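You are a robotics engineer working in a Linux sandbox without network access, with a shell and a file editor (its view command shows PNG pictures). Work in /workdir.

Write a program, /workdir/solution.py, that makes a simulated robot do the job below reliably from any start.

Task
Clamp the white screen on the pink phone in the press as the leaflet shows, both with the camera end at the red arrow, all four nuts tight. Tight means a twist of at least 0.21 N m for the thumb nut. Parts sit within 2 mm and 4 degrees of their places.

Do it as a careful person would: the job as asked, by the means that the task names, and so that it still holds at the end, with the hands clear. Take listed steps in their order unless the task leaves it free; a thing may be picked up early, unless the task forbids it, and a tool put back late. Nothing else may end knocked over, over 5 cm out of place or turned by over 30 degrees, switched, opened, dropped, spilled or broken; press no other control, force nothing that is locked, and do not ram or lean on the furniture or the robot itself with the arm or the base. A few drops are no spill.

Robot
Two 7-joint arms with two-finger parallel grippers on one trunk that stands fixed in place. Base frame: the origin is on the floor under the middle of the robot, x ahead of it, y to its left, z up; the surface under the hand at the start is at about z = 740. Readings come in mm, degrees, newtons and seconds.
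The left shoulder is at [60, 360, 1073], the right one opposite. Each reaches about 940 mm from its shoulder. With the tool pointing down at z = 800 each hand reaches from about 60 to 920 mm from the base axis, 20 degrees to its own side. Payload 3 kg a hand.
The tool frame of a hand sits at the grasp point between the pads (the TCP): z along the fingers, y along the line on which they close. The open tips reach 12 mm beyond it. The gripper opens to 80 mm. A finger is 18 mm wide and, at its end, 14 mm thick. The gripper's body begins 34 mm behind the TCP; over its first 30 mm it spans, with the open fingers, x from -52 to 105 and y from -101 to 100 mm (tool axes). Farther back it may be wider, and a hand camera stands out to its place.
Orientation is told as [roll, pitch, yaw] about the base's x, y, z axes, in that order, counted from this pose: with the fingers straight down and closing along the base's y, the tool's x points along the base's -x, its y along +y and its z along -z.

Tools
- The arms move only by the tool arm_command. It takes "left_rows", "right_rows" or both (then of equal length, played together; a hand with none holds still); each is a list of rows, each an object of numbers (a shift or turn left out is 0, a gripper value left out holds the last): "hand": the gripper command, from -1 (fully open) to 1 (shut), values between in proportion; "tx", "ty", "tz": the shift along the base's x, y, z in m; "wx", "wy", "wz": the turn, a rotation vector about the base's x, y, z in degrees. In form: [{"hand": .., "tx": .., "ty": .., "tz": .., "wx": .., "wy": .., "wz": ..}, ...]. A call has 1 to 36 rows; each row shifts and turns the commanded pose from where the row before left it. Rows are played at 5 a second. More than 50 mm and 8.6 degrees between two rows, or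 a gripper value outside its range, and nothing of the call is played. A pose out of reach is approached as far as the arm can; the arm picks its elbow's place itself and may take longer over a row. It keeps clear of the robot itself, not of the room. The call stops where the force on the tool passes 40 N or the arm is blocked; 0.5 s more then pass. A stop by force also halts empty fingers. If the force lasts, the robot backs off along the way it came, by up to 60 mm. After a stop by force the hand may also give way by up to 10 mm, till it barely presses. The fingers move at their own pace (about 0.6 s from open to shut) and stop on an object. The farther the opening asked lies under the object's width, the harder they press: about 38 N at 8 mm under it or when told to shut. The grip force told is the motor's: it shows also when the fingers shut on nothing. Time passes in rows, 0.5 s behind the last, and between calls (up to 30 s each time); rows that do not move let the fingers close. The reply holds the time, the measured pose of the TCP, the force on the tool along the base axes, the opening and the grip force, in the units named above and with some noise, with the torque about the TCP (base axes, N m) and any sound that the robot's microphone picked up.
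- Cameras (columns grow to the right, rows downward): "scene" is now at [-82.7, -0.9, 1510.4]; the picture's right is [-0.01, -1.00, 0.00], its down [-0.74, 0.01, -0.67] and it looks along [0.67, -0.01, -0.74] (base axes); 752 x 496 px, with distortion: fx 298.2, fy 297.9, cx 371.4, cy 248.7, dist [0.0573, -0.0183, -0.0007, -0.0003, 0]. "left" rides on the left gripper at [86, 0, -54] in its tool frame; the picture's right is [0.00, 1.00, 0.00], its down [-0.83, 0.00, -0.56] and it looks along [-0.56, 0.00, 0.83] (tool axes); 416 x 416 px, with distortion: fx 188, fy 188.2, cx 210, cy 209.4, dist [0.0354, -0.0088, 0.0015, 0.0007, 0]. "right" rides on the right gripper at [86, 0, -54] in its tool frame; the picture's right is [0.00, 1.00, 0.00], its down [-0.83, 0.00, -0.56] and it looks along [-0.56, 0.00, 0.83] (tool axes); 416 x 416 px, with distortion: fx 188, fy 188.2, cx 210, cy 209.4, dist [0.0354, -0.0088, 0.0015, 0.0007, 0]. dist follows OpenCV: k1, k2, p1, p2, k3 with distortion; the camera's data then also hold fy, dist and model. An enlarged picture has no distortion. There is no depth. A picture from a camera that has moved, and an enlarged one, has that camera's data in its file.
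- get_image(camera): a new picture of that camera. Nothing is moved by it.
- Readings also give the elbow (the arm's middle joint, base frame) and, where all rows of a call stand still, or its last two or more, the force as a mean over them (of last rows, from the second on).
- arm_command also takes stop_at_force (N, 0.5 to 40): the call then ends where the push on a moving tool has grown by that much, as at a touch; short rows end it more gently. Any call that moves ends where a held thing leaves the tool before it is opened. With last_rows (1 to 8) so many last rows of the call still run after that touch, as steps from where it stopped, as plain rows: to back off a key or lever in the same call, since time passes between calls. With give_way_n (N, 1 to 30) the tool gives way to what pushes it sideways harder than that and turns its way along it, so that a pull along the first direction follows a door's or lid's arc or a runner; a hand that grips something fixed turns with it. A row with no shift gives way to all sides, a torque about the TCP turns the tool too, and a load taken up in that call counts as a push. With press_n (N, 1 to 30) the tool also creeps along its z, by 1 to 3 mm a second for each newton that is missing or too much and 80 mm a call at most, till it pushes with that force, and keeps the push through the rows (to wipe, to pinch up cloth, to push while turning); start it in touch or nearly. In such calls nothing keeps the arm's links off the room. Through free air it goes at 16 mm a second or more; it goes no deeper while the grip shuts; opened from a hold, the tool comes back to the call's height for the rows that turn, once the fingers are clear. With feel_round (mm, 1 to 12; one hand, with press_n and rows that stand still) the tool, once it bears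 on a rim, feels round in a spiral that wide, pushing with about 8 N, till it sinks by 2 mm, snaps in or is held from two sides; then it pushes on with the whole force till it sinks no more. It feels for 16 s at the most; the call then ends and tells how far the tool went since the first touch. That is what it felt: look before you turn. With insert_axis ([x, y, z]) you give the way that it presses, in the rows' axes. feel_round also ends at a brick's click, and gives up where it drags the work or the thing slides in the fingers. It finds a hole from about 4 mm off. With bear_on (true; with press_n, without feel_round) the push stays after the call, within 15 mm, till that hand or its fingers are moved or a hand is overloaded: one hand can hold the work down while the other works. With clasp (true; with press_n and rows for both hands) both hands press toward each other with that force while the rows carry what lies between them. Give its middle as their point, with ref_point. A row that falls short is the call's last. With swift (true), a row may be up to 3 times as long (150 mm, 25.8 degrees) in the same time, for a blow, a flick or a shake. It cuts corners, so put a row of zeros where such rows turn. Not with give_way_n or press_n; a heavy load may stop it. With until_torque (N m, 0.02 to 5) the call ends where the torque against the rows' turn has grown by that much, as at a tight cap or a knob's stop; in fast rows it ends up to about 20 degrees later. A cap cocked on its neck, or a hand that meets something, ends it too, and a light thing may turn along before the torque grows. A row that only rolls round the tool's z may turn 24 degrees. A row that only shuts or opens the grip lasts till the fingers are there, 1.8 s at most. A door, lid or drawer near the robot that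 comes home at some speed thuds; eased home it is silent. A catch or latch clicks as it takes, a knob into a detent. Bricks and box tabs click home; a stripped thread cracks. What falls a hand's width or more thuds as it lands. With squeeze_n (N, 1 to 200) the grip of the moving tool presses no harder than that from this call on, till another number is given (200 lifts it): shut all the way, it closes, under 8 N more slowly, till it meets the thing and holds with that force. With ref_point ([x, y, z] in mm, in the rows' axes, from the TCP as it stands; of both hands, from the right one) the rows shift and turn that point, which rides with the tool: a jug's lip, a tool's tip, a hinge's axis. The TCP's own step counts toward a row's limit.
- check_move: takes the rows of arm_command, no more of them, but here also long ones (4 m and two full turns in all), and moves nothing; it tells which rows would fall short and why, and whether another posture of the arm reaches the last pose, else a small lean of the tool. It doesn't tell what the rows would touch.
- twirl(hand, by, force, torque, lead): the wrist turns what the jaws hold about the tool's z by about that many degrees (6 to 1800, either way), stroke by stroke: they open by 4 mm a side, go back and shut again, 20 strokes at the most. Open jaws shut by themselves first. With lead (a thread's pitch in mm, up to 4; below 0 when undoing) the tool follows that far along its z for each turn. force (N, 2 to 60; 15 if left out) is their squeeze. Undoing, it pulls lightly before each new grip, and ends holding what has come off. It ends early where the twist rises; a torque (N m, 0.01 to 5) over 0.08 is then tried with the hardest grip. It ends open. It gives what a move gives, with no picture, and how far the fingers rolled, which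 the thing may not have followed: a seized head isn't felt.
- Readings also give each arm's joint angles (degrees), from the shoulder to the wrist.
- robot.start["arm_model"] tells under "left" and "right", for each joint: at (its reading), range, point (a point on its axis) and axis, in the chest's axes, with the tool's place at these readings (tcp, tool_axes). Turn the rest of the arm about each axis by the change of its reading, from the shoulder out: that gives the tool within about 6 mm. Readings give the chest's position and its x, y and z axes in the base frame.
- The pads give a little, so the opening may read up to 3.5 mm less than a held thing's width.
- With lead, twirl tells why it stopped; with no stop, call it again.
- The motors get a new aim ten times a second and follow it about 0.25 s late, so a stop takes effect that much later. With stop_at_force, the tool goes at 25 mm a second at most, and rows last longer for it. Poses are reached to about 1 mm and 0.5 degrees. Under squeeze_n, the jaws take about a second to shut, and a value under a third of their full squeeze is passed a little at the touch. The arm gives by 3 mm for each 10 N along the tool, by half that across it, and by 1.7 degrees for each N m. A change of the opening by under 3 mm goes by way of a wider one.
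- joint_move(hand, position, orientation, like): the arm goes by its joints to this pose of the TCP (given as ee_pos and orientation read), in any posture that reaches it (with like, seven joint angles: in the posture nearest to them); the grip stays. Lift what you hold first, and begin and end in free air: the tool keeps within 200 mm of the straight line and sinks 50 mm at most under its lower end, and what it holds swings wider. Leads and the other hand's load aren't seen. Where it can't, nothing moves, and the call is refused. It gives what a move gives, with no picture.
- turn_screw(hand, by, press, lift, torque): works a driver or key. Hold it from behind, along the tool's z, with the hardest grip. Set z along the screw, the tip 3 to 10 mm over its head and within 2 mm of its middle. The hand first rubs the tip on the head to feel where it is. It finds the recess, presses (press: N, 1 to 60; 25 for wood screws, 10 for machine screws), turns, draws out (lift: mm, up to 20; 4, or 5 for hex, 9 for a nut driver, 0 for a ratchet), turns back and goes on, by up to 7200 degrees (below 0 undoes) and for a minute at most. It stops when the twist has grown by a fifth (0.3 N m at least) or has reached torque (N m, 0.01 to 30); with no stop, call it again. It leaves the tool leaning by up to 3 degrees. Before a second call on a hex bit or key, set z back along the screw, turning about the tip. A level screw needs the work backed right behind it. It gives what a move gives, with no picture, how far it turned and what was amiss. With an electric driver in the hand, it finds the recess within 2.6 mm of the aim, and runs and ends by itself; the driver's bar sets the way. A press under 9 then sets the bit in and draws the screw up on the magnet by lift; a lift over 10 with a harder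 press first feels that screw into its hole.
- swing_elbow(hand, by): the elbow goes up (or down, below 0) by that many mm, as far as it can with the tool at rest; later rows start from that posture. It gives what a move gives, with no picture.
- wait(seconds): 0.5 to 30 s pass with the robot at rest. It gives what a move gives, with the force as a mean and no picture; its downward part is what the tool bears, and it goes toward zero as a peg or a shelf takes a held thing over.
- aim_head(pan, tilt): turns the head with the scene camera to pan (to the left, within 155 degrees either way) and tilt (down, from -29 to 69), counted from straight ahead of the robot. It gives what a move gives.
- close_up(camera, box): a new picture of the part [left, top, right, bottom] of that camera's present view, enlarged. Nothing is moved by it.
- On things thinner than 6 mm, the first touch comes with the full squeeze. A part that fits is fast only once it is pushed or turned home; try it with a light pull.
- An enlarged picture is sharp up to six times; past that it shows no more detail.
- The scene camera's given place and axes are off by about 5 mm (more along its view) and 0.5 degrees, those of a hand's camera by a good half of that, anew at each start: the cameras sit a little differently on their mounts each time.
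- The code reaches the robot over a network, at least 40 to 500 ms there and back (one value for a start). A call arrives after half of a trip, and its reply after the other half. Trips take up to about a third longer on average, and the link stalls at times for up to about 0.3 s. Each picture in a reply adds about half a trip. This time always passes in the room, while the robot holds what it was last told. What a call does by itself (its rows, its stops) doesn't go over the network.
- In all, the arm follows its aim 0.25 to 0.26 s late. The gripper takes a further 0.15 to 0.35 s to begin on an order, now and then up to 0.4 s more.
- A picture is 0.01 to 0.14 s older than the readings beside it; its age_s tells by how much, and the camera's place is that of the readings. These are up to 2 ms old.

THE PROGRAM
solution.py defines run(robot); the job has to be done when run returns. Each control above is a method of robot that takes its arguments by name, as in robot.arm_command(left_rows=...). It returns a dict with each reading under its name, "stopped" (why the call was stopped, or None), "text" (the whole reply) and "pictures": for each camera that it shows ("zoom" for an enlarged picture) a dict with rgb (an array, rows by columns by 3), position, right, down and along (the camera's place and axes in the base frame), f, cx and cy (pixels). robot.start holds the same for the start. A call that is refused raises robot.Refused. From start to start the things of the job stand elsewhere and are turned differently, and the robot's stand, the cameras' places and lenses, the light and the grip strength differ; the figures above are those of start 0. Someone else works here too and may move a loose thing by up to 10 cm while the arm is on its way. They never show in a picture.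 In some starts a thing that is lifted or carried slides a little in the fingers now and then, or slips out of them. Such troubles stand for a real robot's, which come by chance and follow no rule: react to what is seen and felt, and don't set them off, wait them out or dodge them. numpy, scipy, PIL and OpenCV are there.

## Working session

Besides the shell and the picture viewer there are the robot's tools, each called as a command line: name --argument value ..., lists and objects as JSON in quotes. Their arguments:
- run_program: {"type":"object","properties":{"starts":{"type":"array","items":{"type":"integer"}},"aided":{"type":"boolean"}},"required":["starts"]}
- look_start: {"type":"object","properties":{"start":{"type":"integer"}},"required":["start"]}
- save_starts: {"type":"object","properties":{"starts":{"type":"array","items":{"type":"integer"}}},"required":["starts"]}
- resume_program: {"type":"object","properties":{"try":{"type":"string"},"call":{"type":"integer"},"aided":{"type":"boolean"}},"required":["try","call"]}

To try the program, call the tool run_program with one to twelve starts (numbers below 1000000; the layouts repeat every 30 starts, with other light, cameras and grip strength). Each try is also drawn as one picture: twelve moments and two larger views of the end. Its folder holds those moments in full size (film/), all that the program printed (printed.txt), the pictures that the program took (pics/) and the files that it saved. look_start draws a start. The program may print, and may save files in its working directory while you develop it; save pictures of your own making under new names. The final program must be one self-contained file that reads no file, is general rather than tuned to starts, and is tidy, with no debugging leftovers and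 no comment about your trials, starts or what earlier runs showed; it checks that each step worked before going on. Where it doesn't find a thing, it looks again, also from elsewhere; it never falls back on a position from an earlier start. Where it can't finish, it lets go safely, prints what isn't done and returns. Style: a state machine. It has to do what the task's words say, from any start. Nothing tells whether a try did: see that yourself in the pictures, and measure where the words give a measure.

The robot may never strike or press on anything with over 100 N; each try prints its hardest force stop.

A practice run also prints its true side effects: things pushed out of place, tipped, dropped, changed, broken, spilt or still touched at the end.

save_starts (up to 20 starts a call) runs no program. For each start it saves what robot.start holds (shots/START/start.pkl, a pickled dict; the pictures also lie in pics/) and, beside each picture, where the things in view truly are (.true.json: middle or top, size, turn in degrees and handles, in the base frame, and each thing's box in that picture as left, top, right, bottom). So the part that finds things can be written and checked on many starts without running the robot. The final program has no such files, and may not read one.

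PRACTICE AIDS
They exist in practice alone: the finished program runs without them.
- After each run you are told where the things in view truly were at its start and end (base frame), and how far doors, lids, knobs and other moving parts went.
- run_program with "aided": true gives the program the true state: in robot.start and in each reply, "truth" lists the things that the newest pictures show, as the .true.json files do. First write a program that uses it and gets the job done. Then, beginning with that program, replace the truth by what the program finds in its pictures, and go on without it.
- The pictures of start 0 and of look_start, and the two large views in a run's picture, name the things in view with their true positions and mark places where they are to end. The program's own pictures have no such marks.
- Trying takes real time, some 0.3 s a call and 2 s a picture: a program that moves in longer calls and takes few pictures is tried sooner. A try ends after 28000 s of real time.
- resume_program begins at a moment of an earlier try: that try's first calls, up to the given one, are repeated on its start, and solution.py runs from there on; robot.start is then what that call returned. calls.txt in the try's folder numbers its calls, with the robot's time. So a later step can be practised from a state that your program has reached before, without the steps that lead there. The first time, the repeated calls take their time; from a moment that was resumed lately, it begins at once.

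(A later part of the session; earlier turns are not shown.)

```bash
cd /workdir/dev; sed -n 60,365p p2_vision.py
```

```text
        plain = pixels[(spread <= max(0.25, np.quantile(spread, 0.1))) & (pixels.min(axis=1) > 50)]
        return np.median(plain if len(plain) else pixels, axis=0)


def yellowness(rgb):
    return 0.4 * rgb[..., 0] + 0.6 * rgb[..., 1] - rgb[..., 2]


def patch(x_range, y_range, z, step=1.0):
    x, y = np.meshgrid(np.arange(x_range[0], x_range[1] + 1e-6, step),
                       np.arange(y_range[0], y_range[1] + 1e-6, step))
    return np.stack([x, y, np.full_like(x, z)], axis=-1).reshape(-1, 3).astype(float)


# --------------------------------------------------------------------------- fitting shapes

class EdgeProbe:
    """Short lines across the edges of a shape, where a view would show them at a pose."""

    STEP = 0.5

    def __init__(self, view, shape, pose, reach_mm):
        self.view = view
        self.tolerance = 0.7 if shape.yellow else 0.45
        eye = pose.inverse() * view.pose.p
        sight = unit(eye - shape.points)
        facing_a, facing_b = ((sight * face).sum(axis=1) > 0.02 for face in (shape.face_a, shape.face_b))
        outward = unit(np.cross(shape.tangents, sight))
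        outward *= np.where((outward * (shape.face_a + shape.face_b)).sum(axis=1) < 0, -1, 1)[:, None]
        usable = (facing_a ^ facing_b) if shape.yellow else (facing_a | facing_b)
        for solid in shape.solids:
            if shape.yellow:
                usable &= np.isinf(solid.first_hit(eye, shape.points + 0.4 * outward))
            else:
                usable &= solid.first_hit(eye, shape.points, grown=0.3) > 0.97
        usable &= view.sees(pose * shape.points)
        self.points = shape.points[usable]
        self.lengthwise = np.abs(shape.tangents[usable, 0]) > 0.7
        self.pixels = view.project(pose * self.points)
        along = unit(view.project(pose * (self.points + 0.2 * shape.tangents[usable])) - self.pixels)
        across = view.project(pose * (self.points + 0.2 * outward[usable])) - self.pixels
        self.normals = unit(across - along * (across * along).sum(axis=1, keepdims=True))
        self.scale = view.pixels_per_mm(pose * shape.middle)
        self.half = int(max(2.0, max(reach_mm, 1.1 * self.tolerance) * self.scale) / self.STEP) + 1
        offsets = np.arange(-self.half - 2, self.half + 3) * self.STEP
        lines = self.pixels[:, None] + offsets[:, None] * self.normals[:, None]
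        colour = np.mean([view.sample(lines + k * along[:, None]) for k in (-1.2, 0, 1.2)], axis=0)
        inner, outer = colour[:, :-4], colour[:, 4:]
        step = yellowness(inner - outer).clip(0) if shape.yellow else np.linalg.norm(inner - outer, axis=2)
        self.strength = step / (0.05 * (inner + outer).mean(axis=2) + 5)

    def shift(self, pose, camera=None):
        """How far, in pixels, each point lies along its line when the shape is at this pose."""
        return ((self.view.project(pose * self.points, camera) - self.pixels) * self.normals).sum(axis=1)

    def find(self):
        """Notes where each line crosses its best edge, and whether there is one."""
        offsets = np.arange(-self.half, self.half + 1)
        weighted = self.strength * np.exp(-0.7 * (offsets / self.half) ** 2)
        best = np.clip(weighted.argmax(axis=1), 1, 2 * self.half - 1)
        before, peak, after = (self.strength[np.arange(len(best)), best + k] for k in (-1, 0, 1))
        fraction = np.clip(0.5 * (before - after) / np.minimum(before - 2 * peak + after, -1e-6), -1, 1)
        self.found = (best - self.half + fraction) * self.STEP
        self.good = (peak > 0.6) & (peak >= np.maximum(before, after) * 0.97)
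        return self

    def errors(self, pose, camera=None):
        return ((self.shift(pose, camera) - self.found) / self.scale)[self.good]

    def agrees(self, pose):
        return self.good & (np.abs(self.shift(pose) - self.found) < max(self.tolerance * self.scale, 1.2))


def twisted(pose, pivot, twist):
    """The pose shifted by twist[:3] and turned by twist[3:] about the pivot."""
    rotation = turn(twist[3:])
    return Pose(pivot + twist[:3] + rotation @ (pose.p - pivot), rotation @ pose.R)


def freedoms(shift=(0, 0, 0), rotation=(0, 0, 0), axes=np.eye(3)):
    """The twists by which a pose may be wrong: so many mm along, and degrees about, three axes."""
    rows = [np.append(axes[:, i] * size, np.zeros(3)) for i, size in enumerate(shift) if size]
    rows += [np.append(np.zeros(3), axes[:, i] * size) for i, size in enumerate(rotation) if size]
    return np.array(rows)


def search_pose(views, shape, pose, free):
    """The pose within three freedoms at which the shape's edges lie on most edges in the views."""
    pivot = pose * shape.middle
    steps = np.linspace(-1, 1, 21)
    grid = np.array(list(itertools.product(steps, repeat=len(free))), np.float32)
    sizes = np.linalg.norm(free[:, :3], axis=1) + np.radians(np.linalg.norm(free[:, 3:], axis=1)) * shape.radius
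    votes = -0.5 * (grid ** 2).sum(axis=1)
    for view in views:
        probe = EdgeProbe(view, shape, pose, sizes.sum())
        if not len(probe.points):
            continue
        slopes = np.array([probe.shift(twisted(pose, pivot, 0.1 * twist)) * 10 for twist in free], np.float32)
        slack = max(1, round(0.05 * sizes.max() * probe.scale / probe.STEP))
        support = maximum_filter1d(np.tanh(0.6 * probe.strength), 2 * slack + 1, axis=1)
        index = np.clip(np.rint(grid @ slopes / probe.STEP).astype(int) + probe.half, 0, 2 * probe.half)
        votes = votes + support[np.arange(len(support)), index].sum(axis=1)
    return twisted(pose, pivot, grid[votes.argmax()] @ free)


def refine_pose(views, shape, pose, free, reaches=(1.5, 0.8, 0.5)):
    """The nearby pose that fits the edges best, and the share of the edges that agree with it."""
    start, pivot = pose, pose * shape.middle
    amounts = np.zeros(len(free))
    for reach in reaches:
        probes = [EdgeProbe(view, shape, pose, reach).find() for view in views]
        if sum(probe.good.sum() for probe in probes) < 10:
            return pose, 0.0

        def residuals(trial):
            moved = twisted(start, pivot, trial @ free)
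            return np.concatenate([probe.errors(moved) for probe in probes] + [0.15 * trial])

        amounts = least_squares(residuals, amounts, loss="soft_l1", f_scale=0.15).x
        pose = twisted(start, pivot, amounts @ free)
    agreeing = np.concatenate([probe.agrees(pose) for probe in probes])
    lengthwise = np.concatenate([probe.lengthwise for probe in probes])
    shares = [(agreeing[group].sum() + agreeing.mean()) / (group.sum() + 1) for group in (lengthwise, ~lengthwise)]
    return pose, math.sqrt(shares[0] * shares[1])


def fit_pose(views, shape, pose, wide, fine=None):
    """Searches within the wide freedoms, then refines with the fine ones added."""
    pose = search_pose(views, shape, pose, wide)
    pose = search_pose(views, shape, pose, 0.25 * wide)
    return refine_pose(views, shape, pose, wide if fine is None else np.vstack([wide, fine]))


def on_table(shift, yaw):
    return freedoms((shift, shift, 0), (0, 0, yaw))


# --------------------------------------------------------------------------- finding things

HALF_TURN = Pose.level(0, 0, 0, 180)
DISC_FLIP = Pose((0, 0, 19), turn(X * 180))
FLAT_BONUS = 0.15

# The turns after which a part looks much the same, though it would not fit its seat.
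LOOKALIKES = {
    "corner stop": [Pose.level(0, 0, 0, yaw) for yaw in (90, 180, 270)],
    "thumb nut": [DISC_FLIP, DISC_FLIP.at_height(14)],
}


@dataclass(eq=False)
class Part:
    """A part of the kit at a pose, with the share of its edges that a picture confirmed."""
    name: str
    pose: Pose
    quality: float = 0.0

    @property
    def shape(self):
        return SHAPES[self.name]

    @property
    def middle(self):
        return self.pose * self.shape.middle

    @property
    def heights(self):
        return (self.pose * self.shape.corners)[:, 2]

    @property
    def toppled(self):
        return self.pose.tilt > 45

    def gap_to(self, other):
        return float(np.linalg.norm((self.middle - other.middle)[:2]))

    def is_among(self, parts):
        return any(np.linalg.norm(self.middle - other.middle) < 13 for other in parts)


def colour_classes(rgb, grey):
    """For each colour of the kit, which of these pixels have it."""
    balanced = rgb / grey + 0.02
    red, green, blue = np.moveaxis(balanced, -1, 0)
    most, least = balanced.max(axis=-1), balanced.min(axis=-1)
    return {
        "blue": (blue > 1.9 * red) & (blue > 1.2 * green) & (blue > 0.4),
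        "red": (red > 1.7 * np.maximum(green, blue)) & (blue > 0.7 * green) & (red > 0.4),
        "pink": (red > 1.15 * green) & (blue > 1.05 * green) & (blue > 0.55 * red) & (red > 0.45),
        "yellow": (blue < 0.58 * green) & (green > 0.62 * red) & (green < 1.1 * red) & (red > 0.3),
        "green": green > 1.25 * red,
        "dark": most < 0.62,
        "light": (least > 0.68) & (most < 1.3 * least),
    }


def colour_share(view, points, colour):
    """The share of the visible points that have this colour, or None if too few are in sight."""
    colours = view.colours(points)
    return float(colour_classes(colours, view.grey)[colour].mean()) if len(colours) > 0.3 * len(points) else None


def face_match(view, part):
    """How well the worst of the visible fields of a flat part's face has its colour."""
    top = part.shape.high[2]
    shares = [colour_share(view, part.pose * patch((x - half_x, x + half_x), (y - half_y, y + half_y), top), colour)
              for colour, half_x, half_y, x, y in FACES[part.name]]
    return min((share for share in shares if share is not None), default=0.0)


def find_figures(view, plane, reach, figures, yaws=range(-90, 90, 3)):
    """The likeliest poses of each figure (rectangles, fields) in a plane, near that plane's origin."""
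    cell = 2.0
    count = int(reach / cell)
    axis = np.arange(-count, count + 1) * cell
    grid = np.stack(np.meshgrid(axis, axis, [0], indexing="ij"), axis=-1)[:, :, 0]
    candidates = [[] for _ in figures]

    def mean_over(image, half_x, half_y, x, y):
        means = cv2.blur(image, (int(2 * half_y / cell) | 1, int(2 * half_x / cell) | 1))
        return np.roll(means, (-round(x / cell), -round(y / cell)), (0, 1))

    pixels = view.project(plane * grid).astype(np.float32)
    top = cv2.remap(view.rgb, pixels[..., 0], pixels[..., 1], cv2.INTER_LINEAR, borderMode=cv2.BORDER_REPLICATE)
    classes = colour_classes(top, view.grey)
    colours = {field[0] for _, fields in figures for field in fields}
    for yaw in yaws:
        def upright(image):
            matrix = cv2.getRotationMatrix2D((count, count), -yaw, 1)
            return cv2.warpAffine(image.astype(np.float32), matrix, top.shape[:2], borderMode=cv2.BORDER_REPLICATE)
        image, masks = upright(top), {colour: upright(classes[colour]) for colour in colours}
        level = cv2.transform(image, np.full((1, 3), 0.1)) + 12
        steps = [np.sqrt(cv2.transform(cv2.Sobel(image, -1, k, 1 - k, ksize=1) ** 2, np.ones((1, 3)))) / level
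                 for k in (0, 1)]
        ends, flanks = (cv2.dilate(np.tanh(1.5 * np.maximum(0, steps[k] - steps[1 - k])),
                                   np.ones((3, 1) if k == 0 else (1, 3))) for k in (0, 1))
        for found, (rectangles, fields) in zip(candidates, figures):
            cues = [mean_over(masks[colour], *field) for colour, *field in fields]
            for (half_x, half_y, x, y), sign in itertools.product(rectangles, (1, -1)):
                cues.append(mean_over(ends, 0, 0.85 * half_y, x + sign * half_x, y))
                cues.append(mean_over(flanks, 0.85 * half_x, 0, x, y + sign * half_y))
            score = np.exp(np.mean(np.log(np.maximum(cues, 0.002)), axis=0))
            peaks = np.argwhere((score == cv2.dilate(score, np.ones((9, 9)))) & (score > 0.3))
            found += [(score[i, j], plane * Pose.level(0, 0, 0, yaw) * Pose((axis[i], axis[j], 0)))
                      for i, j in peaks]
    results = []
    for found in candidates:
        kept = []
        for score, pose in sorted(found, key=lambda candidate: -candidate[0])[:400]:
            if len(kept) < 6 and all(pose.gap_to(other) > 16 for _, other in kept):
                kept.append((score, pose))
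        results.append(kept)
    return results


def camera_end_sign(view, part):
    """+1 if the camera end of the phone or screen is at the pose's +x end, -1 if not, 0 if unclear."""
    z = part.shape.high[2]
    scores = []
    for end in (part.pose, part.pose * HALF_TURN):
        if part.name == "phone":
            scores.append(colour_share(view, end * patch((34, 56), (-24, 24), z), "green"))
        else:
            bezel = view.colours(end * patch((53, 58), (-10, 10), z, 0.5)).mean(axis=1)
            scores.append(1 - np.quantile(bezel, 0.3) / np.quantile(bezel, 0.85) if len(bezel) > 200 else None)
    if None in scores or abs(scores[0] - scores[1]) < 0.06:
        return 0
    return 1 if scores[0] > scores[1] else -1


def find_slabs(view, centre, reach, names, wanted):
    """The flat parts whose undersides lie at about the centre's height, where wanted(place) holds."""
    figures = [([(62, SHAPES[name].high[1], 0, 0)], FACES[name]) for name in names]
    parts = []
    for name, found in zip(names, find_figures(view, Pose(centre + 6 * Z), reach, figures)):
        for score, pose in found:
            if wanted(pose.p) and score > 0.6 * found[0][0]:
                ends = [pose, pose * HALF_TURN] if name in ("phone", "screen") else [pose]
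                fits = [Part(name, *fit_pose([view], SHAPES[name], end.at_height(centre[2]), on_table(7, 3)))
                        for end in ends]
                part = max(fits, key=lambda fit: fit.quality + (len(fits) > 1 and camera_end_sign(view, fit)))
                if part.quality > 0.35 and face_match(view, part) > 0.4:
                    parts.append(Part(name, part.pose, (2 * score + part.quality) / 3))
    kept = []
    for part in sorted(parts, key=lambda part: -part.quality):
        if all(part.gap_to(other) > 18 for other in kept):
            kept.append(part)
    return kept


def find_press(view, centre, reach, empty_sockets):
    """The pose of the press, known by its sockets or the stops in them and by its red arrow, or None."""
    if empty_sockets:
        height = 0.0
        figure = ([(95, 65, 0, 0)] + [(10.25, 10.25, x, y) for x, y in empty_sockets],
                  [("yellow", 7, 7, x, y) for x, y in SOCKETS if (x, y) not in empty_sockets])
    else:
        height = STOP_TOP
        figure = ([], [("yellow", 7, 7, x * 1.03, y * 1.06) for x, y in SOCKETS])
    shape = press_shape(empty_sockets)
    yaws = range(0, 360 if 0 < len(empty_sockets) < len(SOCKETS) else 180, 3)
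    fits = []
    for _, pose in find_figures(view, Pose(centre + height * Z), reach, [figure], yaws)[0]:
        for turned in (pose, pose * HALF_TURN):
            turned, quality = fit_pose([view], shape, turned.at_height(centre[2]), on_table(8, 4))
            if quality > 0.4 and (colour_share(view, turned * patch((83, 87), (-3, 3), 0), "red") or 0) > 0.4:
```

```bash
cd /workdir/dev; cat p3_arm.py; cat t_loc2.py t_loc3.py
```

```text
# --------------------------------------------------------------------------- the arms

class Setback(Exception):
    """A step did not work out, and the work has to be looked at afresh."""


# What a fit may raise on a picture that shows nothing of use.
FIT_ERRORS = (ValueError, IndexError, cv2.error)


def tool_pose(x, y, z, yaw, lean=(0, 0, 0)):
    """The tool pointing down, turned by yaw and then leant by a rotation vector."""
    return Pose((x, y, z), turn(lean) @ turn(Z * yaw) @ TOOL_DOWN)


def yaw_and_lean(tool):
    (xx, yx, zx), (xy, yy, zy), (_, _, zz) = tool.R.tolist()
    level = max(math.hypot(zx, zy), 1e-9)
    lean = np.array([zy, -zx, 0.0]) * (math.degrees(math.atan2(level, -zz)) / level)
    return math.degrees(math.atan2(-xy - yx, yy - xx)), lean


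class Link:
    """The robot, with its newest readings."""

    def __init__(self, robot):
        self.robot = robot
        self.readings = dict(robot.start)

    def call(self, control, **arguments):
        try:
            reply = getattr(self.robot, control)(**arguments)
        except self.robot.Refused as refusal:
            raise Setback(f"{control} was refused: {refusal}") from refusal
        self.readings.update(reply)
        return reply

    def close_up(self, camera, lens, points):
        """An enlarged picture of that part of a camera's view which holds these points."""
        pixels = lens.project(points)
        low, high = pixels.min(axis=0), pixels.max(axis=0)
        half = lens.size / 2 * np.clip(((high - low) / lens.size).max(), 0.17, 0.995)
        middle = np.clip((low + high) / 2, half, lens.size - half)
        box = [int(value) for value in (*(middle - half), *(middle + half))]
        return self.call("close_up", camera=camera, box=box)["pictures"]["zoom"]


class SceneCamera:
    """The camera in the head."""

    AIMS = (None, (0, 48), (-12, 56), (12, 42))

    def __init__(self, link):
        self.link = link
        self.lens = View(link.robot.start["pictures"]["scene"])
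        self.correction = Pose()

    def views_of(self, points):
        """Views of these points: with the head as it is, then turned other ways."""
        for aim in self.AIMS:
            if aim:
                self.link.call("aim_head", pan=aim[0], tilt=aim[1])
                self.lens = View(self.link.call("get_image", camera="scene")["pictures"]["scene"])
            view = View(self.link.close_up("scene", self.lens, points))
            view.pose = view.pose * self.correction
            yield view

    def correct(self, seen, true):
        """Takes out the camera's error, given where it saw a thing and where that truly is."""
        camera = self.lens.pose
        self.correction = camera.inverse() * true * seen.inverse() * camera * self.correction


class Arm:
    """One arm with its gripper and its camera."""

    STILL = {"tx": 0.0}
    TURN_STEP = 8.0
    ROLL_STEP = 23.5
    REACH = 795.0
    WRIST_RANGE = (-192.0, 102.0)
    EASY_JOINTS = [9.0, 3.0, 5.0, 125.0, 0.0, 51.0, 15.0]

    def __init__(self, link, name):
        self.link, self.name = link, name
        self.side = 1 if name == "left" else -1
        self.shoulder = np.array([60.0, 360.0 * self.side])
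        self.lens = View(link.robot.start["pictures"][name])
        self.mount = MOUNT
        self.grey = None
        self.parked = False
        self.failed_poses = []

    def reading(self, what):
        return self.link.readings[f"{self.name}_{what}"]

    @property
    def pose(self):
        rotation = Rotation.from_euler("xyz", self.reading("orientation"), degrees=True)
        return Pose(self.reading("ee_pos"), rotation.as_matrix() @ TOOL_DOWN)

    @property
    def opening(self):
        return self.reading("width")

    def bearing(self, tool):
        offset = tool.p[:2] - self.shoulder
        return math.degrees(math.atan2(offset[1], offset[0]))

    def wrist_angle(self, tool):
        """About what the last joint reads with the tool at this pose."""
        return wrap(self.side * (yaw_and_lean(tool)[0] - self.bearing(tool)) + 45) - 45

    def stretch(self, tool):
        return float(np.linalg.norm((tool * (0, 0, -200))[:2] - self.shoulder))

    def reaches(self, tool):
        low, high = self.WRIST_RANGE
        return low < self.wrist_angle(tool) < high and 250 < self.stretch(tool) < self.REACH

    def within_reach(self, tool):
        """The pose, drawn towards the shoulder if it is too far out."""
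        shortfall = max(0.0, self.stretch(tool) - self.REACH + 15)
        return tool.moved(shortfall * unit(np.append(self.shoulder - tool.p[:2], 0)))

    def rows_between(self, start, goal, step):
        """A straight line that begins and ends gently, turning the way round that the wrist can follow."""
        yaws = [self.bearing(tool) + self.side * self.wrist_angle(tool) for tool in (start, goal)]
        leans = [yaw_and_lean(tool)[1] for tool in (start, goal)]
        angle = abs(yaws[1] - yaws[0]) + np.linalg.norm(leans[1] - leans[0])
        count = max(1, math.ceil(np.linalg.norm(goal.p - start.p) / step), math.ceil(angle / self.TURN_STEP))
        paces = np.ones(count) if count < 3 else np.array([1, 2, *[3] * (count - 2), 2, 1])
        way = [tool_pose(*(start.p + s * (goal.p - start.p)), yaws[0] + s * (yaws[1] - yaws[0]),
                         leans[0] + s * (leans[1] - leans[0])) for s in [0, *np.cumsum(paces) / paces.sum()]]
        return [dict(zip(("tx", "ty", "tz", "wx", "wy", "wz"),
                         map(float, (*(b.p - a.p) / 1000, *a.rotation_to(b)))))
                for a, b in zip(way, way[1:])]

    def play(self, rows, **options):
        """Plays the rows; tells why they were stopped, or None."""
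        self.parked = False
        expected = self.pose.p
        for first in range(0, len(rows), 36):
            if np.linalg.norm(self.pose.p - expected) > 10:
                return "a row fell short"
            batch = rows[first:first + 36]
            stopped = self.link.call("arm_command", **{f"{self.name}_rows": batch}, **options)["stopped"]
            if stopped:
                return stopped
            expected = expected + [1000 * sum(row.get(axis, 0) for row in batch) for axis in ("tx", "ty", "tz")]
        return None

    def move(self, *goals, step=40.0, **options):
        poses = [self.pose, *goals]
        rows = [row for a, b in zip(poses, poses[1:]) for row in self.rows_between(a, b, step)]
        return self.play(rows + [self.STILL], **options)

    def travel(self, goal, height, step=40.0):
        """Goes to the goal by way of a safe height."""
        for _ in range(2):
            way = [pose.at_height(height) for pose in (self.pose, goal) if pose.p[2] < height - 3]
            stopped = self.move(*way, goal, step=step)
            if stopped:
                break
            if np.linalg.norm(self.pose.p - goal.p) < 8 and np.linalg.norm(self.pose.rotation_to(goal)) < 4:
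                return
        if not stopped:
            self.failed_poses.append(goal)
        raise Setback(f"the {self.name} hand did not get where it was sent ({stopped or 'out of reach'})")

    def lower(self, goal, guarded=20.0):
        """Goes down to the goal, feeling for a touch on the last stretch; tells why it stopped short."""
        if self.pose.p[2] > goal.p[2] + guarded + 5:
            stopped = self.move(goal.moved(Z * guarded), step=20.0)
            if stopped:
                return stopped
        return self.settle(goal)

    def settle(self, goal):
        """Feels its way to a nearby goal, making up for any miss; tells why it stopped short."""
        for _ in range(3):
            stopped = self.move(goal, step=5.0, stop_at_force=7)
            if stopped or np.linalg.norm(self.pose.p - goal.p) < 1.3:
                break
        return stopped

    def rise(self, height, step=15.0):
        """Goes straight up."""
        if self.pose.p[2] < height - 1:
            stopped = self.move(self.pose.at_height(height), step=step)
            if stopped:
                raise Setback(f"the {self.name} hand was stopped on its way up ({stopped})")

    def set_opening(self, opening):
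        self.play([{"hand": float(np.clip(1 - opening / 40, -1, 1))}] + [self.STILL] * 2)

    def shut(self, squeeze=200):
        return self.play([{"hand": 1.0}] + [self.STILL] * 2, squeeze_n=squeeze)

    def held_width(self):
        """The width of what the fingers are shut on, or 0."""
        if self.reading("grasp_force") < 5:
            self.play([self.STILL] * 4)
        return self.opening + 1 if self.reading("grasp_force") >= 5 and self.opening > 2 else 0.0

    def grips(self, width):
        return abs(self.held_width() - width) < 4

    def feel_into(self, force, reach):
        """Presses down, feeling round for the way in."""
        self.play([self.STILL] * 10, press_n=force, feel_round=reach, insert_axis=[0, 0, -1])

    def screw(self, angle, step, sinking=0.0, **options):
        """Turns the upright tool clockwise, as seen from above, by so many degrees a row."""
        count = max(1, math.ceil(abs(angle) / step))
        return self.play([{"wz": -angle / count, "tz": -sinking / count / 1000}] * count + [self.STILL], **options)

    def wind_up(self, angle):
        """Turns the upright tool back, if the wrist has no room to screw on by this angle."""
        low, high = self.WRIST_RANGE
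        wrist = self.wrist_angle(self.pose)
        room = wrist - low if self.side > 0 else high - wrist
        if room < angle + 5:
            self.screw(room - angle - 6, self.ROLL_STEP)

    def park(self, height):
        """Goes aside, out of the other arm's way and out of the scene camera's sight of the work."""
        if not self.parked:
            rest = tool_pose(450, 460 * self.side, 1020, 0)
            self.travel(rest, height)
            self.link.call("joint_move", hand=self.name, position=rest.p.tolist(), orientation=[0, 0, 0],
                           like=self.EASY_JOINTS)
            self.parked = True

    def look(self, points, hidden_by=()):
        """A view of these points from the hand's camera."""
        self.lens.pose = self.pose * self.mount
        picture = self.link.close_up(self.name, self.lens, points)
        own = [solid.at(self.pose) for solid in fingers(round(self.opening)) + PALM]
        return View(picture, self.pose * self.mount, own + list(hidden_by), self.grey)


def box_round(pose, shape, margin):
    """The corners of a box that holds a shape with a margin round it."""
    spare = np.array([margin, margin, 1.0])
    return pose * np.array(list(itertools.product(*zip(shape.low - spare, shape.high + spare))))


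def square_round(pose, half_x, half_y, margin=0.0):
    return pose * np.array([(x, y, 0) for x, y in rectangle(half_x + margin, half_y + margin)])


# Yaw, pitch, height and forward offset of the tool over the press.
CALIBRATION_SIGHTS = ((0, 0, 115, 44), (0, 22, 105, 86), (-60, -14, 125, 13), (-140, 0, 115, 44))


def calibrate_camera(arm, press):
    """Finds how the hand's camera sits on its mount, from several sights of the empty press.

    Returns the pose of the press, which is measured along with it.
    """
    views, tools, seen = [], [], []
    for yaw, pitch, height, offset in CALIBRATION_SIGHTS:
        facing = Pose.level(*press.p, yaw * arm.side)
        tool = arm.within_reach(facing * tool_pose(offset, 0, height, 0, Y * pitch))
        arm.travel(tool, press.p[2] + 115)
        views.append(arm.look(square_round(press, 80, 45, margin=8 if views else 22)))
        tools.append(arm.pose)
        fits = [fit_pose(views[-1:], press_shape(SOCKETS), press.moved(Z * rise), on_table(20, 4),
                         freedoms((0, 0, 4), (1, 1, 0))) for rise in (0, 6, -6, 12, -12)]
        seen.append(max(fits, key=lambda fit: fit[1])[0])
        press = Pose.level(*seen[0].p, seen[0].yaw)
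    shape = press_shape(SOCKETS, outline=False)
    probes = [EdgeProbe(view, shape, pose, 0.8).find() for view, pose in zip(views, seen)]

    def unpack(values):
        return MOUNT * Pose(values[:3], turn(values[3:6])), press.moved(values[6:9], Z * values[9])

    def residuals(values):
        mount, pose = unpack(values)
        errors = [probe.errors(pose, tool * mount) for probe, tool in zip(probes, tools)]
        return np.concatenate(errors + [values[:6] * (0.05, 0.05, 0.05, 0.3, 0.3, 0.3)])

    values = np.zeros(10)
    for scale in (1.0, 0.2, 0.15):
        values = least_squares(residuals, values, loss="soft_l1", f_scale=scale).x
        mount, pose = unpack(values)
        for view, tool in zip(views, tools):
            view.pose = tool * mount
        probes = [EdgeProbe(view, shape, pose, 0.8).find() for view in views]
    errors = np.abs(residuals(values))
    trace(f'calib {arm.name} {values.round(2)} {len(errors)} {np.median(errors):.3f}', pose)
    if len(errors) < 300 or np.median(errors) > 0.3:
        raise Setback(f"the {arm.name} camera could not be calibrated on the press")
    arm.mount, arm.grey = mount, np.median([view.grey for view in views], axis=0)
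    return pose


from t_ring import *
import time
for run,ids in (('030_start11',(95,101)),('031_start15',(144,120))):
    for i,kind,p,yaw,tilt,q,v,v0 in cases(run):
        if i in ids:
            t=time.time(); r=locate_part([v0,v],'thumb nut',p,[755,740,748,754],[Pose.level(*p[:2],740,yaw)],[],lambda _:True); print(i,p,yaw,tilt,q,'->',r and (ps(r.pose),round(r.quality,2)),round(time.time()-t))
from t_ring import *
t=[]
sh=SHAPES['thumb nut']
for run,ids in (('030_start11',(95,101)),('031_start15',(144,120))):
    S=pickle.load(open(f'/workdir/runs/{run}/shots.pkl','rb'))
    for i,kind,p,yaw,tilt,q,v,v0 in cases(run):
        if i in ids:
            pose=resting_pose('thumb nut',(180*(run[-1]=='5'),0,0),p[0],p[1],740,yaw)
            both,qq=fit_pose([v0,v],sh,pose,on_table(4,15))
            o=[f'both {qq:.2f}']
            for k,w in ((i-1,v0),(i,v)):
                a,qa=fit_pose([w],sh,pose,on_table(4,15)); o.append(f'{ps(a)} {qa:.2f} {S[k]["ori"]}')
                im=big(S[k],1); dots(im,w,sh,both,1); cv2.putText(im,f'{k}',(5,25),0,.8,(255,0,0),2); t.append(cv2.resize(im[...,::-1],(380,380)))
            print(i,o)
cv2.imwrite('/tmp/m.png',np.vstack([np.hstack(t[i:i+4]) for i in (0,4)]))
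```

```bash
cd /workdir/dev; sed -n 1,470p p4_job.py
```

```text
# --------------------------------------------------------------------------- the bench

@dataclass(eq=False)
class Seat:
    """Where a part belongs, in the frame of the press, and the height of the rim it goes in by."""
    name: str
    pose: Pose
    rim: float


def leaflet_steps():
    """The seats of each step of the leaflet, in order."""
    steps = [[Seat("corner stop", Pose.level(x, y, -SOCKET_DEPTH, 90 * i), 0.0) for i, (x, y) in enumerate(SOCKETS)]]
    z = 0.0
    for name in LAYERS:
        steps.append([Seat(name, Pose((0, 0, z)), STOP_TOP)])
        z += SHAPES[name].high[2]
    steps.append([Seat("clamp bar", Pose.level(x, 0, z, 90), POST_HEIGHT) for x, y in POSTS if y > 0])
    z += SHAPES["clamp bar"].high[2]
    steps.append([Seat("thumb nut", Pose((x, y, z)), POST_HEIGHT) for x, y in POSTS])
    return steps


def likenesses(name):
    """The turns after which a part fits its seat just the same."""
    step = {"corner stop": 360, "phone": 360, "screen": 360, "thumb nut": 30}.get(name, 180)
    return [Pose.level(0, 0, 0, yaw) for yaw in range(0, 360, step)]


class Bench:
    """What is known of the things on the table."""

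    def __init__(self):
        self.steps = leaflet_steps()
        self.press = None
        self.leaflet = None
        self.loose = []
        self.homes = []
        self.filled = {}

    @property
    def table_z(self):
        return self.press.p[2] - PRESS_THICKNESS

    @property
    def safe_z(self):
        """A height of the TCP at which whatever it holds passes over everything."""
        return (self.press.p[2] if self.press else ROUGH_TABLE_Z + PRESS_THICKNESS) + POST_HEIGHT + 54

    @property
    def support_heights(self):
        return self.table_z + np.array([RISER_HEIGHT, 0, BOARD_THICKNESS])

    @property
    def perch_heights(self):
        """The heights of all the surfaces on which a fallen part may lie."""
        tops = {"layer" if part.name in LAYERS else part.name: part.heights.max() for part in self.fitted()}
        return [*self.support_heights, self.press.p[2], *tops.values()]

    def open_seats(self):
        """The empty seats of the first step that is not done."""
        empty = ([seat for seat in step if seat not in self.filled] for step in self.steps)
        return next((seats for seats in empty if seats), [])

    def empty_sockets(self):
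        return [socket for socket, seat in zip(SOCKETS, self.steps[0]) if seat not in self.filled]

    def missing(self, name):
        return sum(seat.name == name and seat not in self.filled for step in self.steps for seat in step)

    def unknown(self, name):
        """How many parts of this name are neither fitted nor known to lie somewhere."""
        return max(0, self.missing(name) - sum(part.name == name for part in self.loose))

    def fitted(self):
        return [Part(seat.name, self.press * pose) for seat, pose in self.filled.items()]

    def solids(self, without=None):
        """The posts and the parts."""
        parts = [part for part in self.fitted() + self.loose if part is not without]
        return [post.at(self.press) for post in POST_SOLIDS] + [s for part in parts for s in part.shape.at(part.pose)]

    def slab(self):
        """The body of the press, so far as it hides things."""
        return PRESS_SLAB.at(self.press.moved(-Z))

    def tray(self):
        """Room that is left to the tray, beyond the board that holds the bars."""
        homes = [home for home in self.homes if home.name in ("red pad", "pressure plate", "clamp bar")]
        if not homes:
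            return []
        pose = homes[0].pose.at_height(self.table_z)
        outward = -np.sign((pose.inverse() * self.press.p)[0])
        return [prism(rectangle(150, 450, x=outward * 240), 0, TRAY_HEIGHT).at(pose)]

    def walls(self, without=None):
        """What the gripper has to keep well away from."""
        parts = [part for part in self.fitted() if part.name not in LAYERS]
        parts += [part for part in self.loose if part is not without]
        return ([post.at(self.press) for post in POST_SOLIDS] + [LEAFLET.at(self.leaflet)] + self.tray()
                + [solid for part in parts for solid in part.shape.at(part.pose)])

    def floors(self):
        """What the fingertips may all but touch, beginning with the table."""
        boards = [prism(rectangle(75, home.shape.high[1] + 22), self.table_z, self.table_z + BOARD_THICKNESS)
                  .at(home.pose.at_height(0)) for home in self.homes if home.name not in SMALL_PARTS]
        layers = [prism(rectangle(62, 60), 0, part.shape.high[2]).at(part.pose)
                  for part in self.fitted() if part.name in LAYERS]
        table = prism(rectangle(2000, 2000), self.table_z - 500, self.table_z)
        return [table, PRESS_SLAB.at(self.press)] + boards + layers

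    def may_hold_parts(self, place):
        """Whether a place is on the near side of the leaflet and not far from the press."""
        x, y, _ = self.leaflet.inverse() * place
        behind_leaflet = x > 0 and abs(y) < LEAFLET_SIZE[0] / 2 + 60
        return not behind_leaflet and np.linalg.norm((place - self.press.p)[:2]) < 480

    def after(self, plans):
        """The bench as it will be once these plans are carried out."""
        later = copy.copy(self)
        later.filled = {**self.filled, **{plan.seat: plan.seat.pose for plan in plans}}
        later.loose = [part for part in self.loose if all(part is not plan.part for plan in plans)]
        return later

    def seat_of(self, part):
        """The open seat that a part already sits in (a nut: whose post it is on), or None."""
        for seat, likeness in itertools.product(self.open_seats(), likenesses(part.name)):
            error = (self.press * seat.pose * likeness).inverse() * part.pose
            if part.name == "thumb nut":
                seated = np.linalg.norm(error.p[:2]) < 3 and -3 < error.p[2] < 11 and error.tilt < 10
            else:
                seated = np.linalg.norm(error.p) < 2 and abs(error.yaw) < 4 and error.tilt < 3
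            if seated and seat.name == part.name:
                return seat
        return None

    def rests(self, part, tilt=0):
        """Free poses with this tilt for putting a part down: where its like lay at first, or between those."""
        if part.name in SMALL_PARTS:
            others = Cluster(self.solids(without=part) + self.floors()[1:])
            homes = [home.pose.p for home in self.homes if home.name in SMALL_PARTS]
            spots = [(a + b) / 2 for a, b in itertools.combinations_with_replacement(homes, 2)]
            spots.sort(key=lambda spot: -Cluster(part.shape.at(Pose(spot))).clearance(others))
            places = []
            for spot in spots:
                if len(places) < 7 and all(np.linalg.norm(spot - place) > 45 for place in places):
                    places.append(spot)
            rotations = [rotation for rotation in RESTING_TURNS[part.name] if np.abs(rotation).max() == tilt]
            poses = [resting_pose(part.name, rotation, x, y, self.table_z, yaw)
                     for x, y, _ in places for rotation in rotations for yaw in range(0, 360, 45)]
        else:
            poses = [home.pose * turned for home in self.homes for turned in (Pose(), HALF_TURN)
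                     if home.name not in SMALL_PARTS and home.shape.high[1] >= part.shape.high[1] and tilt == 0]
            others = Cluster(self.solids(without=part))
        return [pose for pose in poses if Cluster(part.shape.at(pose)).clearance(others) > 12]


# --------------------------------------------------------------------------- planning grips

@dataclass(frozen=True)
class Handle:
    """How a part is gripped.

    The pads close along one of the axes in its own frame; the spare ones serve only once it has toppled.
    The bite is how far the fingertips reach past its top; the first is the surest.
    If it has to be put down for a new grip, it may be let go at a tilt from which it falls into place.
    """
    axes: list
    spare_axes: list
    release_tilt: float
    bites: tuple
    pitches: tuple = (0, 10, -10, 20, -20)
    rolls: tuple = (0,)


def spokes(first, step):
    return [turn(Z * angle) @ X for angle in range(first, 360, step)]


HANDLES = {
    "corner stop": Handle(spokes(0, 90), [Z, -Z, *spokes(135, 180)], 16.0, (14.0,),
                          (0, 10, -10, 20, -20, 30, -30), (0, 10, -10)),
    "thumb nut": Handle(spokes(0, 30), [Z, -Z], 26.0, (11.5, 9.0), (0, 7, -7, 14, -14, 21, -21, 28, -28)),
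    "clamp bar": Handle([Y, -Y], [Z, -Z], 60.0, (9.5, 7.0, 5.0), rolls=(0, 8, -8, 15, -15)),
    **{name: Handle([Y, -Y], [Z, -Z], 60.0, (10.0, 8.0, 6.0, 4.4, 2.4)) for name in LAYERS},
}
FINGER_PLAY = 5.0
NUT_WIDTH = 26.7
NUT_OPENING = NUT_WIDTH + 2 * FINGER_PLAY

# A toppled stop or nut is taken with the tool leaning steeply one way, and set upright with it leaning the other.
TOPPLED_PITCHES = (0, 44, -44, 50, -50)
TOPPLED_OFFSETS = list(itertools.product((0, 3.5, -3.5, 6.5, -6.5, 9.5, -9.5), (3.5, 6.5, 9.5, 12.0)))
EASY_LEAN = 20.0
RELEASE_TILT_ON_SIDE = 13.0


def closing_lines(part, axes, steepest):
    """Those axes that lie level enough, each with its slope and the upright tool that closes along it."""
    for axis in axes:
        across = part.pose.R @ axis
        slope = 90 - angle_between(across, Z)
        if abs(slope) <= steepest:
            yield axis, slope, tool_pose(*part.middle, math.degrees(math.atan2(across[1], across[0])) - 90)


def plain_grips(part):
    """The poses of the tool at which the fingers can shut on a part, each with what speaks against it."""
    handle = HANDLES[part.name]
    if part.toppled:
        yield from righting_grips(part) if part.name in SMALL_PARTS else ()
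        return
    for axis, slope, facing in closing_lines(part, handle.axes, 35):
        rolls = handle.rolls + (-float(np.clip(slope, -16, 16)),) * (abs(slope) > 4)
        for pitch, roll, bite in itertools.product(handle.pitches, rolls, handle.bites):
            tool = facing * Pose(-Z * part.shape.middle[2], turn(Y * pitch) @ turn(X * roll))
            least_bite = bite - abs(part.pose.R @ axis @ tool.R[:, 2]) * np.ptp(part.shape.corners @ axis) / 2
            if least_bite > 2:
                yield (handle.bites[0] - least_bite) / 2, tool * Pose(Z * (bite - FINGER_TIP))


def righting_grips(part):
    """The grips on a toppled stop or nut."""
    handle = HANDLES[part.name]
    for doubt, axes in ((0, handle.axes), (2, handle.spare_axes)):
        for _, slope, facing in closing_lines(part, axes, 35):
            squared = facing * Pose(R=turn(-X * np.clip(slope, -16, 16)))
            for pitch, (aside, up) in itertools.product(TOPPLED_PITCHES, TOPPLED_OFFSETS):
                yield (doubt + (aside ** 2 + up ** 2) / 25 + abs(slope) / 10,
                       squared * Pose((aside, 0, -up), turn(Y * pitch)))


def rescue_grips(part):
    """The grips that get a flat part out of a corner: shallow, off its middle, or on its upper edge."""
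    _, half_width, thickness = part.shape.high
    for axis, slope, facing in closing_lines(part, [Y, -Y, Z, -Z], 55):
        rolls = [roll for roll in range(-30, 31, 10) if abs(slope + roll) < (30 if axis[2] else 16)]
        for roll, pitch, offset in itertools.product(rolls, (0, 20, -20), (0, 16, -16, 32, -32)):
            tool = facing * Pose(R=turn(Y * pitch) @ turn(X * roll))
            section = np.array([(offset, y, z) for y in (-half_width, half_width) for z in (0, thickness)])
            faces = (tool.inverse() * part.pose * section[np.argsort(section @ axis)]).reshape(2, 2, 3)
            tops, bottoms = np.array([face[np.argsort(face[:, 2])] for face in faces]).transpose(1, 0, 2)
            for bite in (3.0, 5.0, 8.0, 12.0):
                x, y, _ = tops.mean(axis=0) + unit((bottoms - tops).mean(axis=0)) * min(bite, 2 * half_width) / 2
                yield (12 / bite + abs(offset) / 10 + abs(slope + roll) / 5,
                       tool * Pose((x, y, tops[:, 2].max() + bite - FINGER_TIP)))


def gripped_axis(name, held):
    return max(HANDLES[name].axes + HANDLES[name].spare_axes, key=lambda axis: axis @ held.R[1])


def gripped_width(name, held):
    return float(np.ptp(SHAPES[name].corners @ gripped_axis(name, held)))


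def opening_round(name, held):
    return round(gripped_width(name, held) + 2 * FINGER_PLAY)


def as_held(part, tool):
    """A part's pose in the tool's frame once the pads have squared and centred it."""
    loose = tool.inverse() * part.pose
    axis = gripped_axis(part.name, loose)
    normal = loose.R @ axis
    if part.name in LAYERS and not axis[2]:
        rotation = Z * (90 - math.degrees(math.atan2(normal[1], normal[0])))
    else:
        rotation = unit(np.cross(normal, Y)) * angle_between(normal, Y)
    squared = twisted(loose, 7 * Z, np.append(np.zeros(3), rotation))
    return squared.moved(-Y * (squared * part.shape.middle))


def overhang(name, held):
    """How far the fingertips stand out under a flat part that is held across its width."""
    if name in SMALL_PARTS or gripped_axis(name, held)[2]:
        return 0.0
    tips = np.vstack([finger.corners for finger in fingers(opening_round(name, held))])
    return max(0.0, 0.3 - (held.inverse() * tips)[:, 2].min())


def tool_for(name, held, goal, slack=0.0):
    """The tool's pose that brings a held part as near to the goal as the fingertips allow.

    To spare the tool a steep lean, the part may be left tilted by up to the slack.
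    """
    lean = yaw_and_lean(goal * held.inverse())[1]
    tilt = min(slack, np.linalg.norm(lean) - EASY_LEAN, RELEASE_TILT_ON_SIDE if goal.tilt > 45 else math.inf)
    if tilt > 0:
        tilted = Part(name, goal.moved(rotation=-tilt * unit(lean)))
        goal = tilted.pose.moved(Z * (Part(name, goal).heights.min() - tilted.heights.min()))
    return (goal * held.inverse()).moved(Z * overhang(name, held))


@dataclass
class Plan:
    """Which hand takes which part by which grip, for a seat or else to put it down for a better grip."""
    cost: float
    arm: Arm
    part: Part
    grip: Pose
    seat: Seat = None
    rest: Pose = None

    @property
    def width(self):
        return gripped_width(self.part.name, self.grip.inverse())

    @property
    def opening(self):
        return opening_round(self.part.name, self.grip.inverse())


class Planner:
    """Weighs the ways of moving one kind of part by reach and by the room round the gripper."""

    LEAST_ROOM = 1.5

    def __init__(self, bench, arms, name, grips=plain_grips):
        self.bench, self.arms, self.name, self.grips = bench, arms, name, grips
        self.slack = HANDLES[name].release_tilt
        self.floors = Cluster(bench.floors())
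        self.walls = functools.cache(lambda part: Cluster(bench.walls(without=part)))
        self.pickings = functools.cache(self.find_pickings)

    def arm_cost(self, arm, tool):
        """What speaks against this pose for the arm, whatever stands round it."""
        if not arm.reaches(tool):
            return math.inf
        failed = sum(tool.gap_to(pose) < 15 and np.linalg.norm(tool.rotation_to(pose)) < 8 for pose in arm.failed_poses)
        return (angle_between(tool.R[:, 2], -Z) / 10 + ((arm.wrist_angle(tool) + 45) / 130) ** 4 + 2 * failed
                + max(0.0, arm.stretch(tool) - 745) / 20 + max(0.0, -arm.side * tool.p[1] - 120) / 50)

    def room_cost(self, tool, opening, part):
        """What speaks against this pose for the things that stand round the gripper."""
        hand = gripper(opening).at(tool)
        below = hand.clearance(self.floors)
        beside = hand.clearance(self.walls(part)) if below > -0.5 else 0.0
        return max(0.0, 9 - beside) / 2 + max(0.0, 1.8 - below) if beside >= self.LEAST_ROOM else math.inf

    def pose_cost(self, arm, tool, opening, part=None):
        return self.arm_cost(arm, tool) + self.room_cost(tool, opening, part)

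    def find_pickings(self, part, start):
        """The ways to take a part from a pose, cheapest first: cost, arm, grip and how it is then held."""
        ways, lying = [], Part(self.name, start)
        for doubt, tool in self.grips(lying):
            arms = [arm for arm in self.arms if arm.reaches(tool)]
            opening = opening_round(self.name, tool.inverse() * start)
            if arms and (cost := doubt + self.room_cost(tool, opening, part)) < math.inf:
                held = as_held(lying, tool)
                ways += [(cost + self.arm_cost(arm, tool) + 0.7 * arm.parked, arm, start.inverse() * tool, held)
                         for arm in arms]
        return sorted(ways, key=lambda way: way[0])

    def placing(self, arm, held, goals, part, slack=0.0, limit=math.inf):
        """The cheapest of the goals for a part that is held so: its cost and the goal, or None."""
        goals = [goal for goal in goals if angle_between(goal.R[2] @ held.R.T, -Z) < max(TOPPLED_PITCHES) + slack]
        tools = [tool_for(self.name, held, goal, slack) for goal in goals]
        opening, best = opening_round(self.name, held), (limit, None)
        for cost, i in sorted((self.arm_cost(arm, tool), i) for i, tool in enumerate(tools)):
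            if cost < best[0] and (cost := cost + self.room_cost(tools[i], opening, part)) < best[0]:
                best = (cost, goals[i])
        return best

    def seat_goals(self, seat):
        return [self.bench.press * seat.pose * likeness for likeness in likenesses(self.name)]

    def transfer(self, part, start, goals, slack=0.0):
        """The cheapest way to take a part from one pose to any of the goals."""
        best = Plan(math.inf, None, part, None)
        for cost, arm, grip, held in self.pickings(part, start):
            if cost < best.cost:
                onward, goal = self.placing(arm, held, goals, part, slack, best.cost - cost)
                if goal:
                    best = Plan(cost + onward, arm, part, grip, rest=goal)
        return best

    def direct(self, parts, seats):
        """The first move of the cheapest way of sharing the parts out to the seats, or None.

        A move that the other ones would make harder comes before them.
        """
        table = [[dataclasses.replace(self.transfer(part, part.pose, self.seat_goals(seat)), seat=seat, rest=None)
                  for seat in seats] for part in parts]
        costs = np.minimum([[plan.cost for plan in row] for row in table], 100.0)
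        plans = [table[i][j] for i, j in zip(*linear_sum_assignment(costs)) if table[i][j].cost < math.inf]

        def rank(plan):
            later = Planner(self.bench.after([other for other in plans if other is not plan]), self.arms, self.name)
            cost_later = later.transfer(plan.part, plan.part.pose, self.seat_goals(plan.seat)).cost
            return plan.cost - 3 * max(0.0, min(cost_later, 100.0) - plan.cost)

        return min(plans, key=rank, default=None)

    def by_way_of(self, part, rests, goals, slack):
        """A move to one of the rests from which a second move leads on to one of the goals, or None."""
        firsts = [self.transfer(part, part.pose, [rest], self.slack) for rest in rests]
        firsts = sorted((plan for plan in firsts if plan.cost < math.inf), key=lambda plan: plan.cost)
        both = (dataclasses.replace(plan, cost=plan.cost + self.transfer(part, plan.rest, goals, slack).cost)
                for plan in firsts)
        feasible = itertools.islice((plan for plan in both if plan.cost < math.inf), 12)
        return min(feasible, key=lambda plan: plan.cost, default=None)

    def best_plan(self, parts, seats):
        """The next move: to a seat, else to a rest from which the fewest further moves are needed; or None."""
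        upright = [part for part in parts if not part.toppled]
        if upright and (plan := self.direct(upright, seats)):
            return plan
        seated = [goal for seat in seats for goal in self.seat_goals(seat)]
        for tilt, part in itertools.product((0, 90, 180), parts):
            goals, slack = (self.bench.rests(part, tilt - 90), self.slack) if tilt else (seated, 0.0)
            if plan := self.by_way_of(part, self.bench.rests(part, tilt), goals, slack):
                return plan
        if self.name in SMALL_PARTS:
            return None
        rescuer = Planner(self.bench, self.arms, self.name, rescue_grips)
        plans = [rescuer.transfer(part, part.pose, self.bench.rests(part), self.slack) for part in parts]
        return min((plan for plan in plans if plan.cost < math.inf), key=lambda plan: plan.cost, default=None)


# --------------------------------------------------------------------------- the job

THREAD_PITCH = 1.25
NUT_LEAD_IN = 6.0
NUT_GRIP_HEIGHT = 16.5
CARRY_STEP = 25.0
STROKE = 280.0
SNUG_TORQUE = 0.13
TIGHT_TORQUE = 0.23
AMPLE_TORQUE = 0.33


class State(enum.Enum):
    FIND_PRESS = enum.auto()
    CALIBRATE = enum.auto()
    FIND_LEAFLET = enum.auto()
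    SURVEY = enum.auto()
    LOOK_NEARBY = enum.auto()
    SEARCH = enum.auto()
    CHOOSE = enum.auto()
    APPROACH = enum.auto()
    GRASP = enum.auto()
    CARRY = enum.auto()
    INSERT = enum.auto()
    PUT_DOWN = enum.auto()
    RETURN_TO_NUT = enum.auto()
    RUN_NUT_DOWN = enum.auto()
    CHECK_SEAT = enum.auto()
    TIGHTEN = enum.auto()
    RECOVER = enum.auto()
    FINISH = enum.auto()
    END = enum.auto()


class Job:
    """The state machine: each state is the method of its name, and returns the next state."""

    MOST_SETBACKS = 30
    MOST_SETBACKS_IN_A_ROW = 8
    MOST_STATES_IN_A_ROW = 110
    MOST_ROUNDS = 6
    HANDLING = (State.CHOOSE, State.APPROACH, State.GRASP, State.CARRY, State.INSERT, State.PUT_DOWN,
                State.CHECK_SEAT, State.RETURN_TO_NUT, State.RUN_NUT_DOWN)

    def __init__(self, robot):
        self.link = Link(robot)
        self.arms = [Arm(self.link, "left"), Arm(self.link, "right")]
        self.scene = SceneCamera(self.link)
        self.bench = Bench()
```

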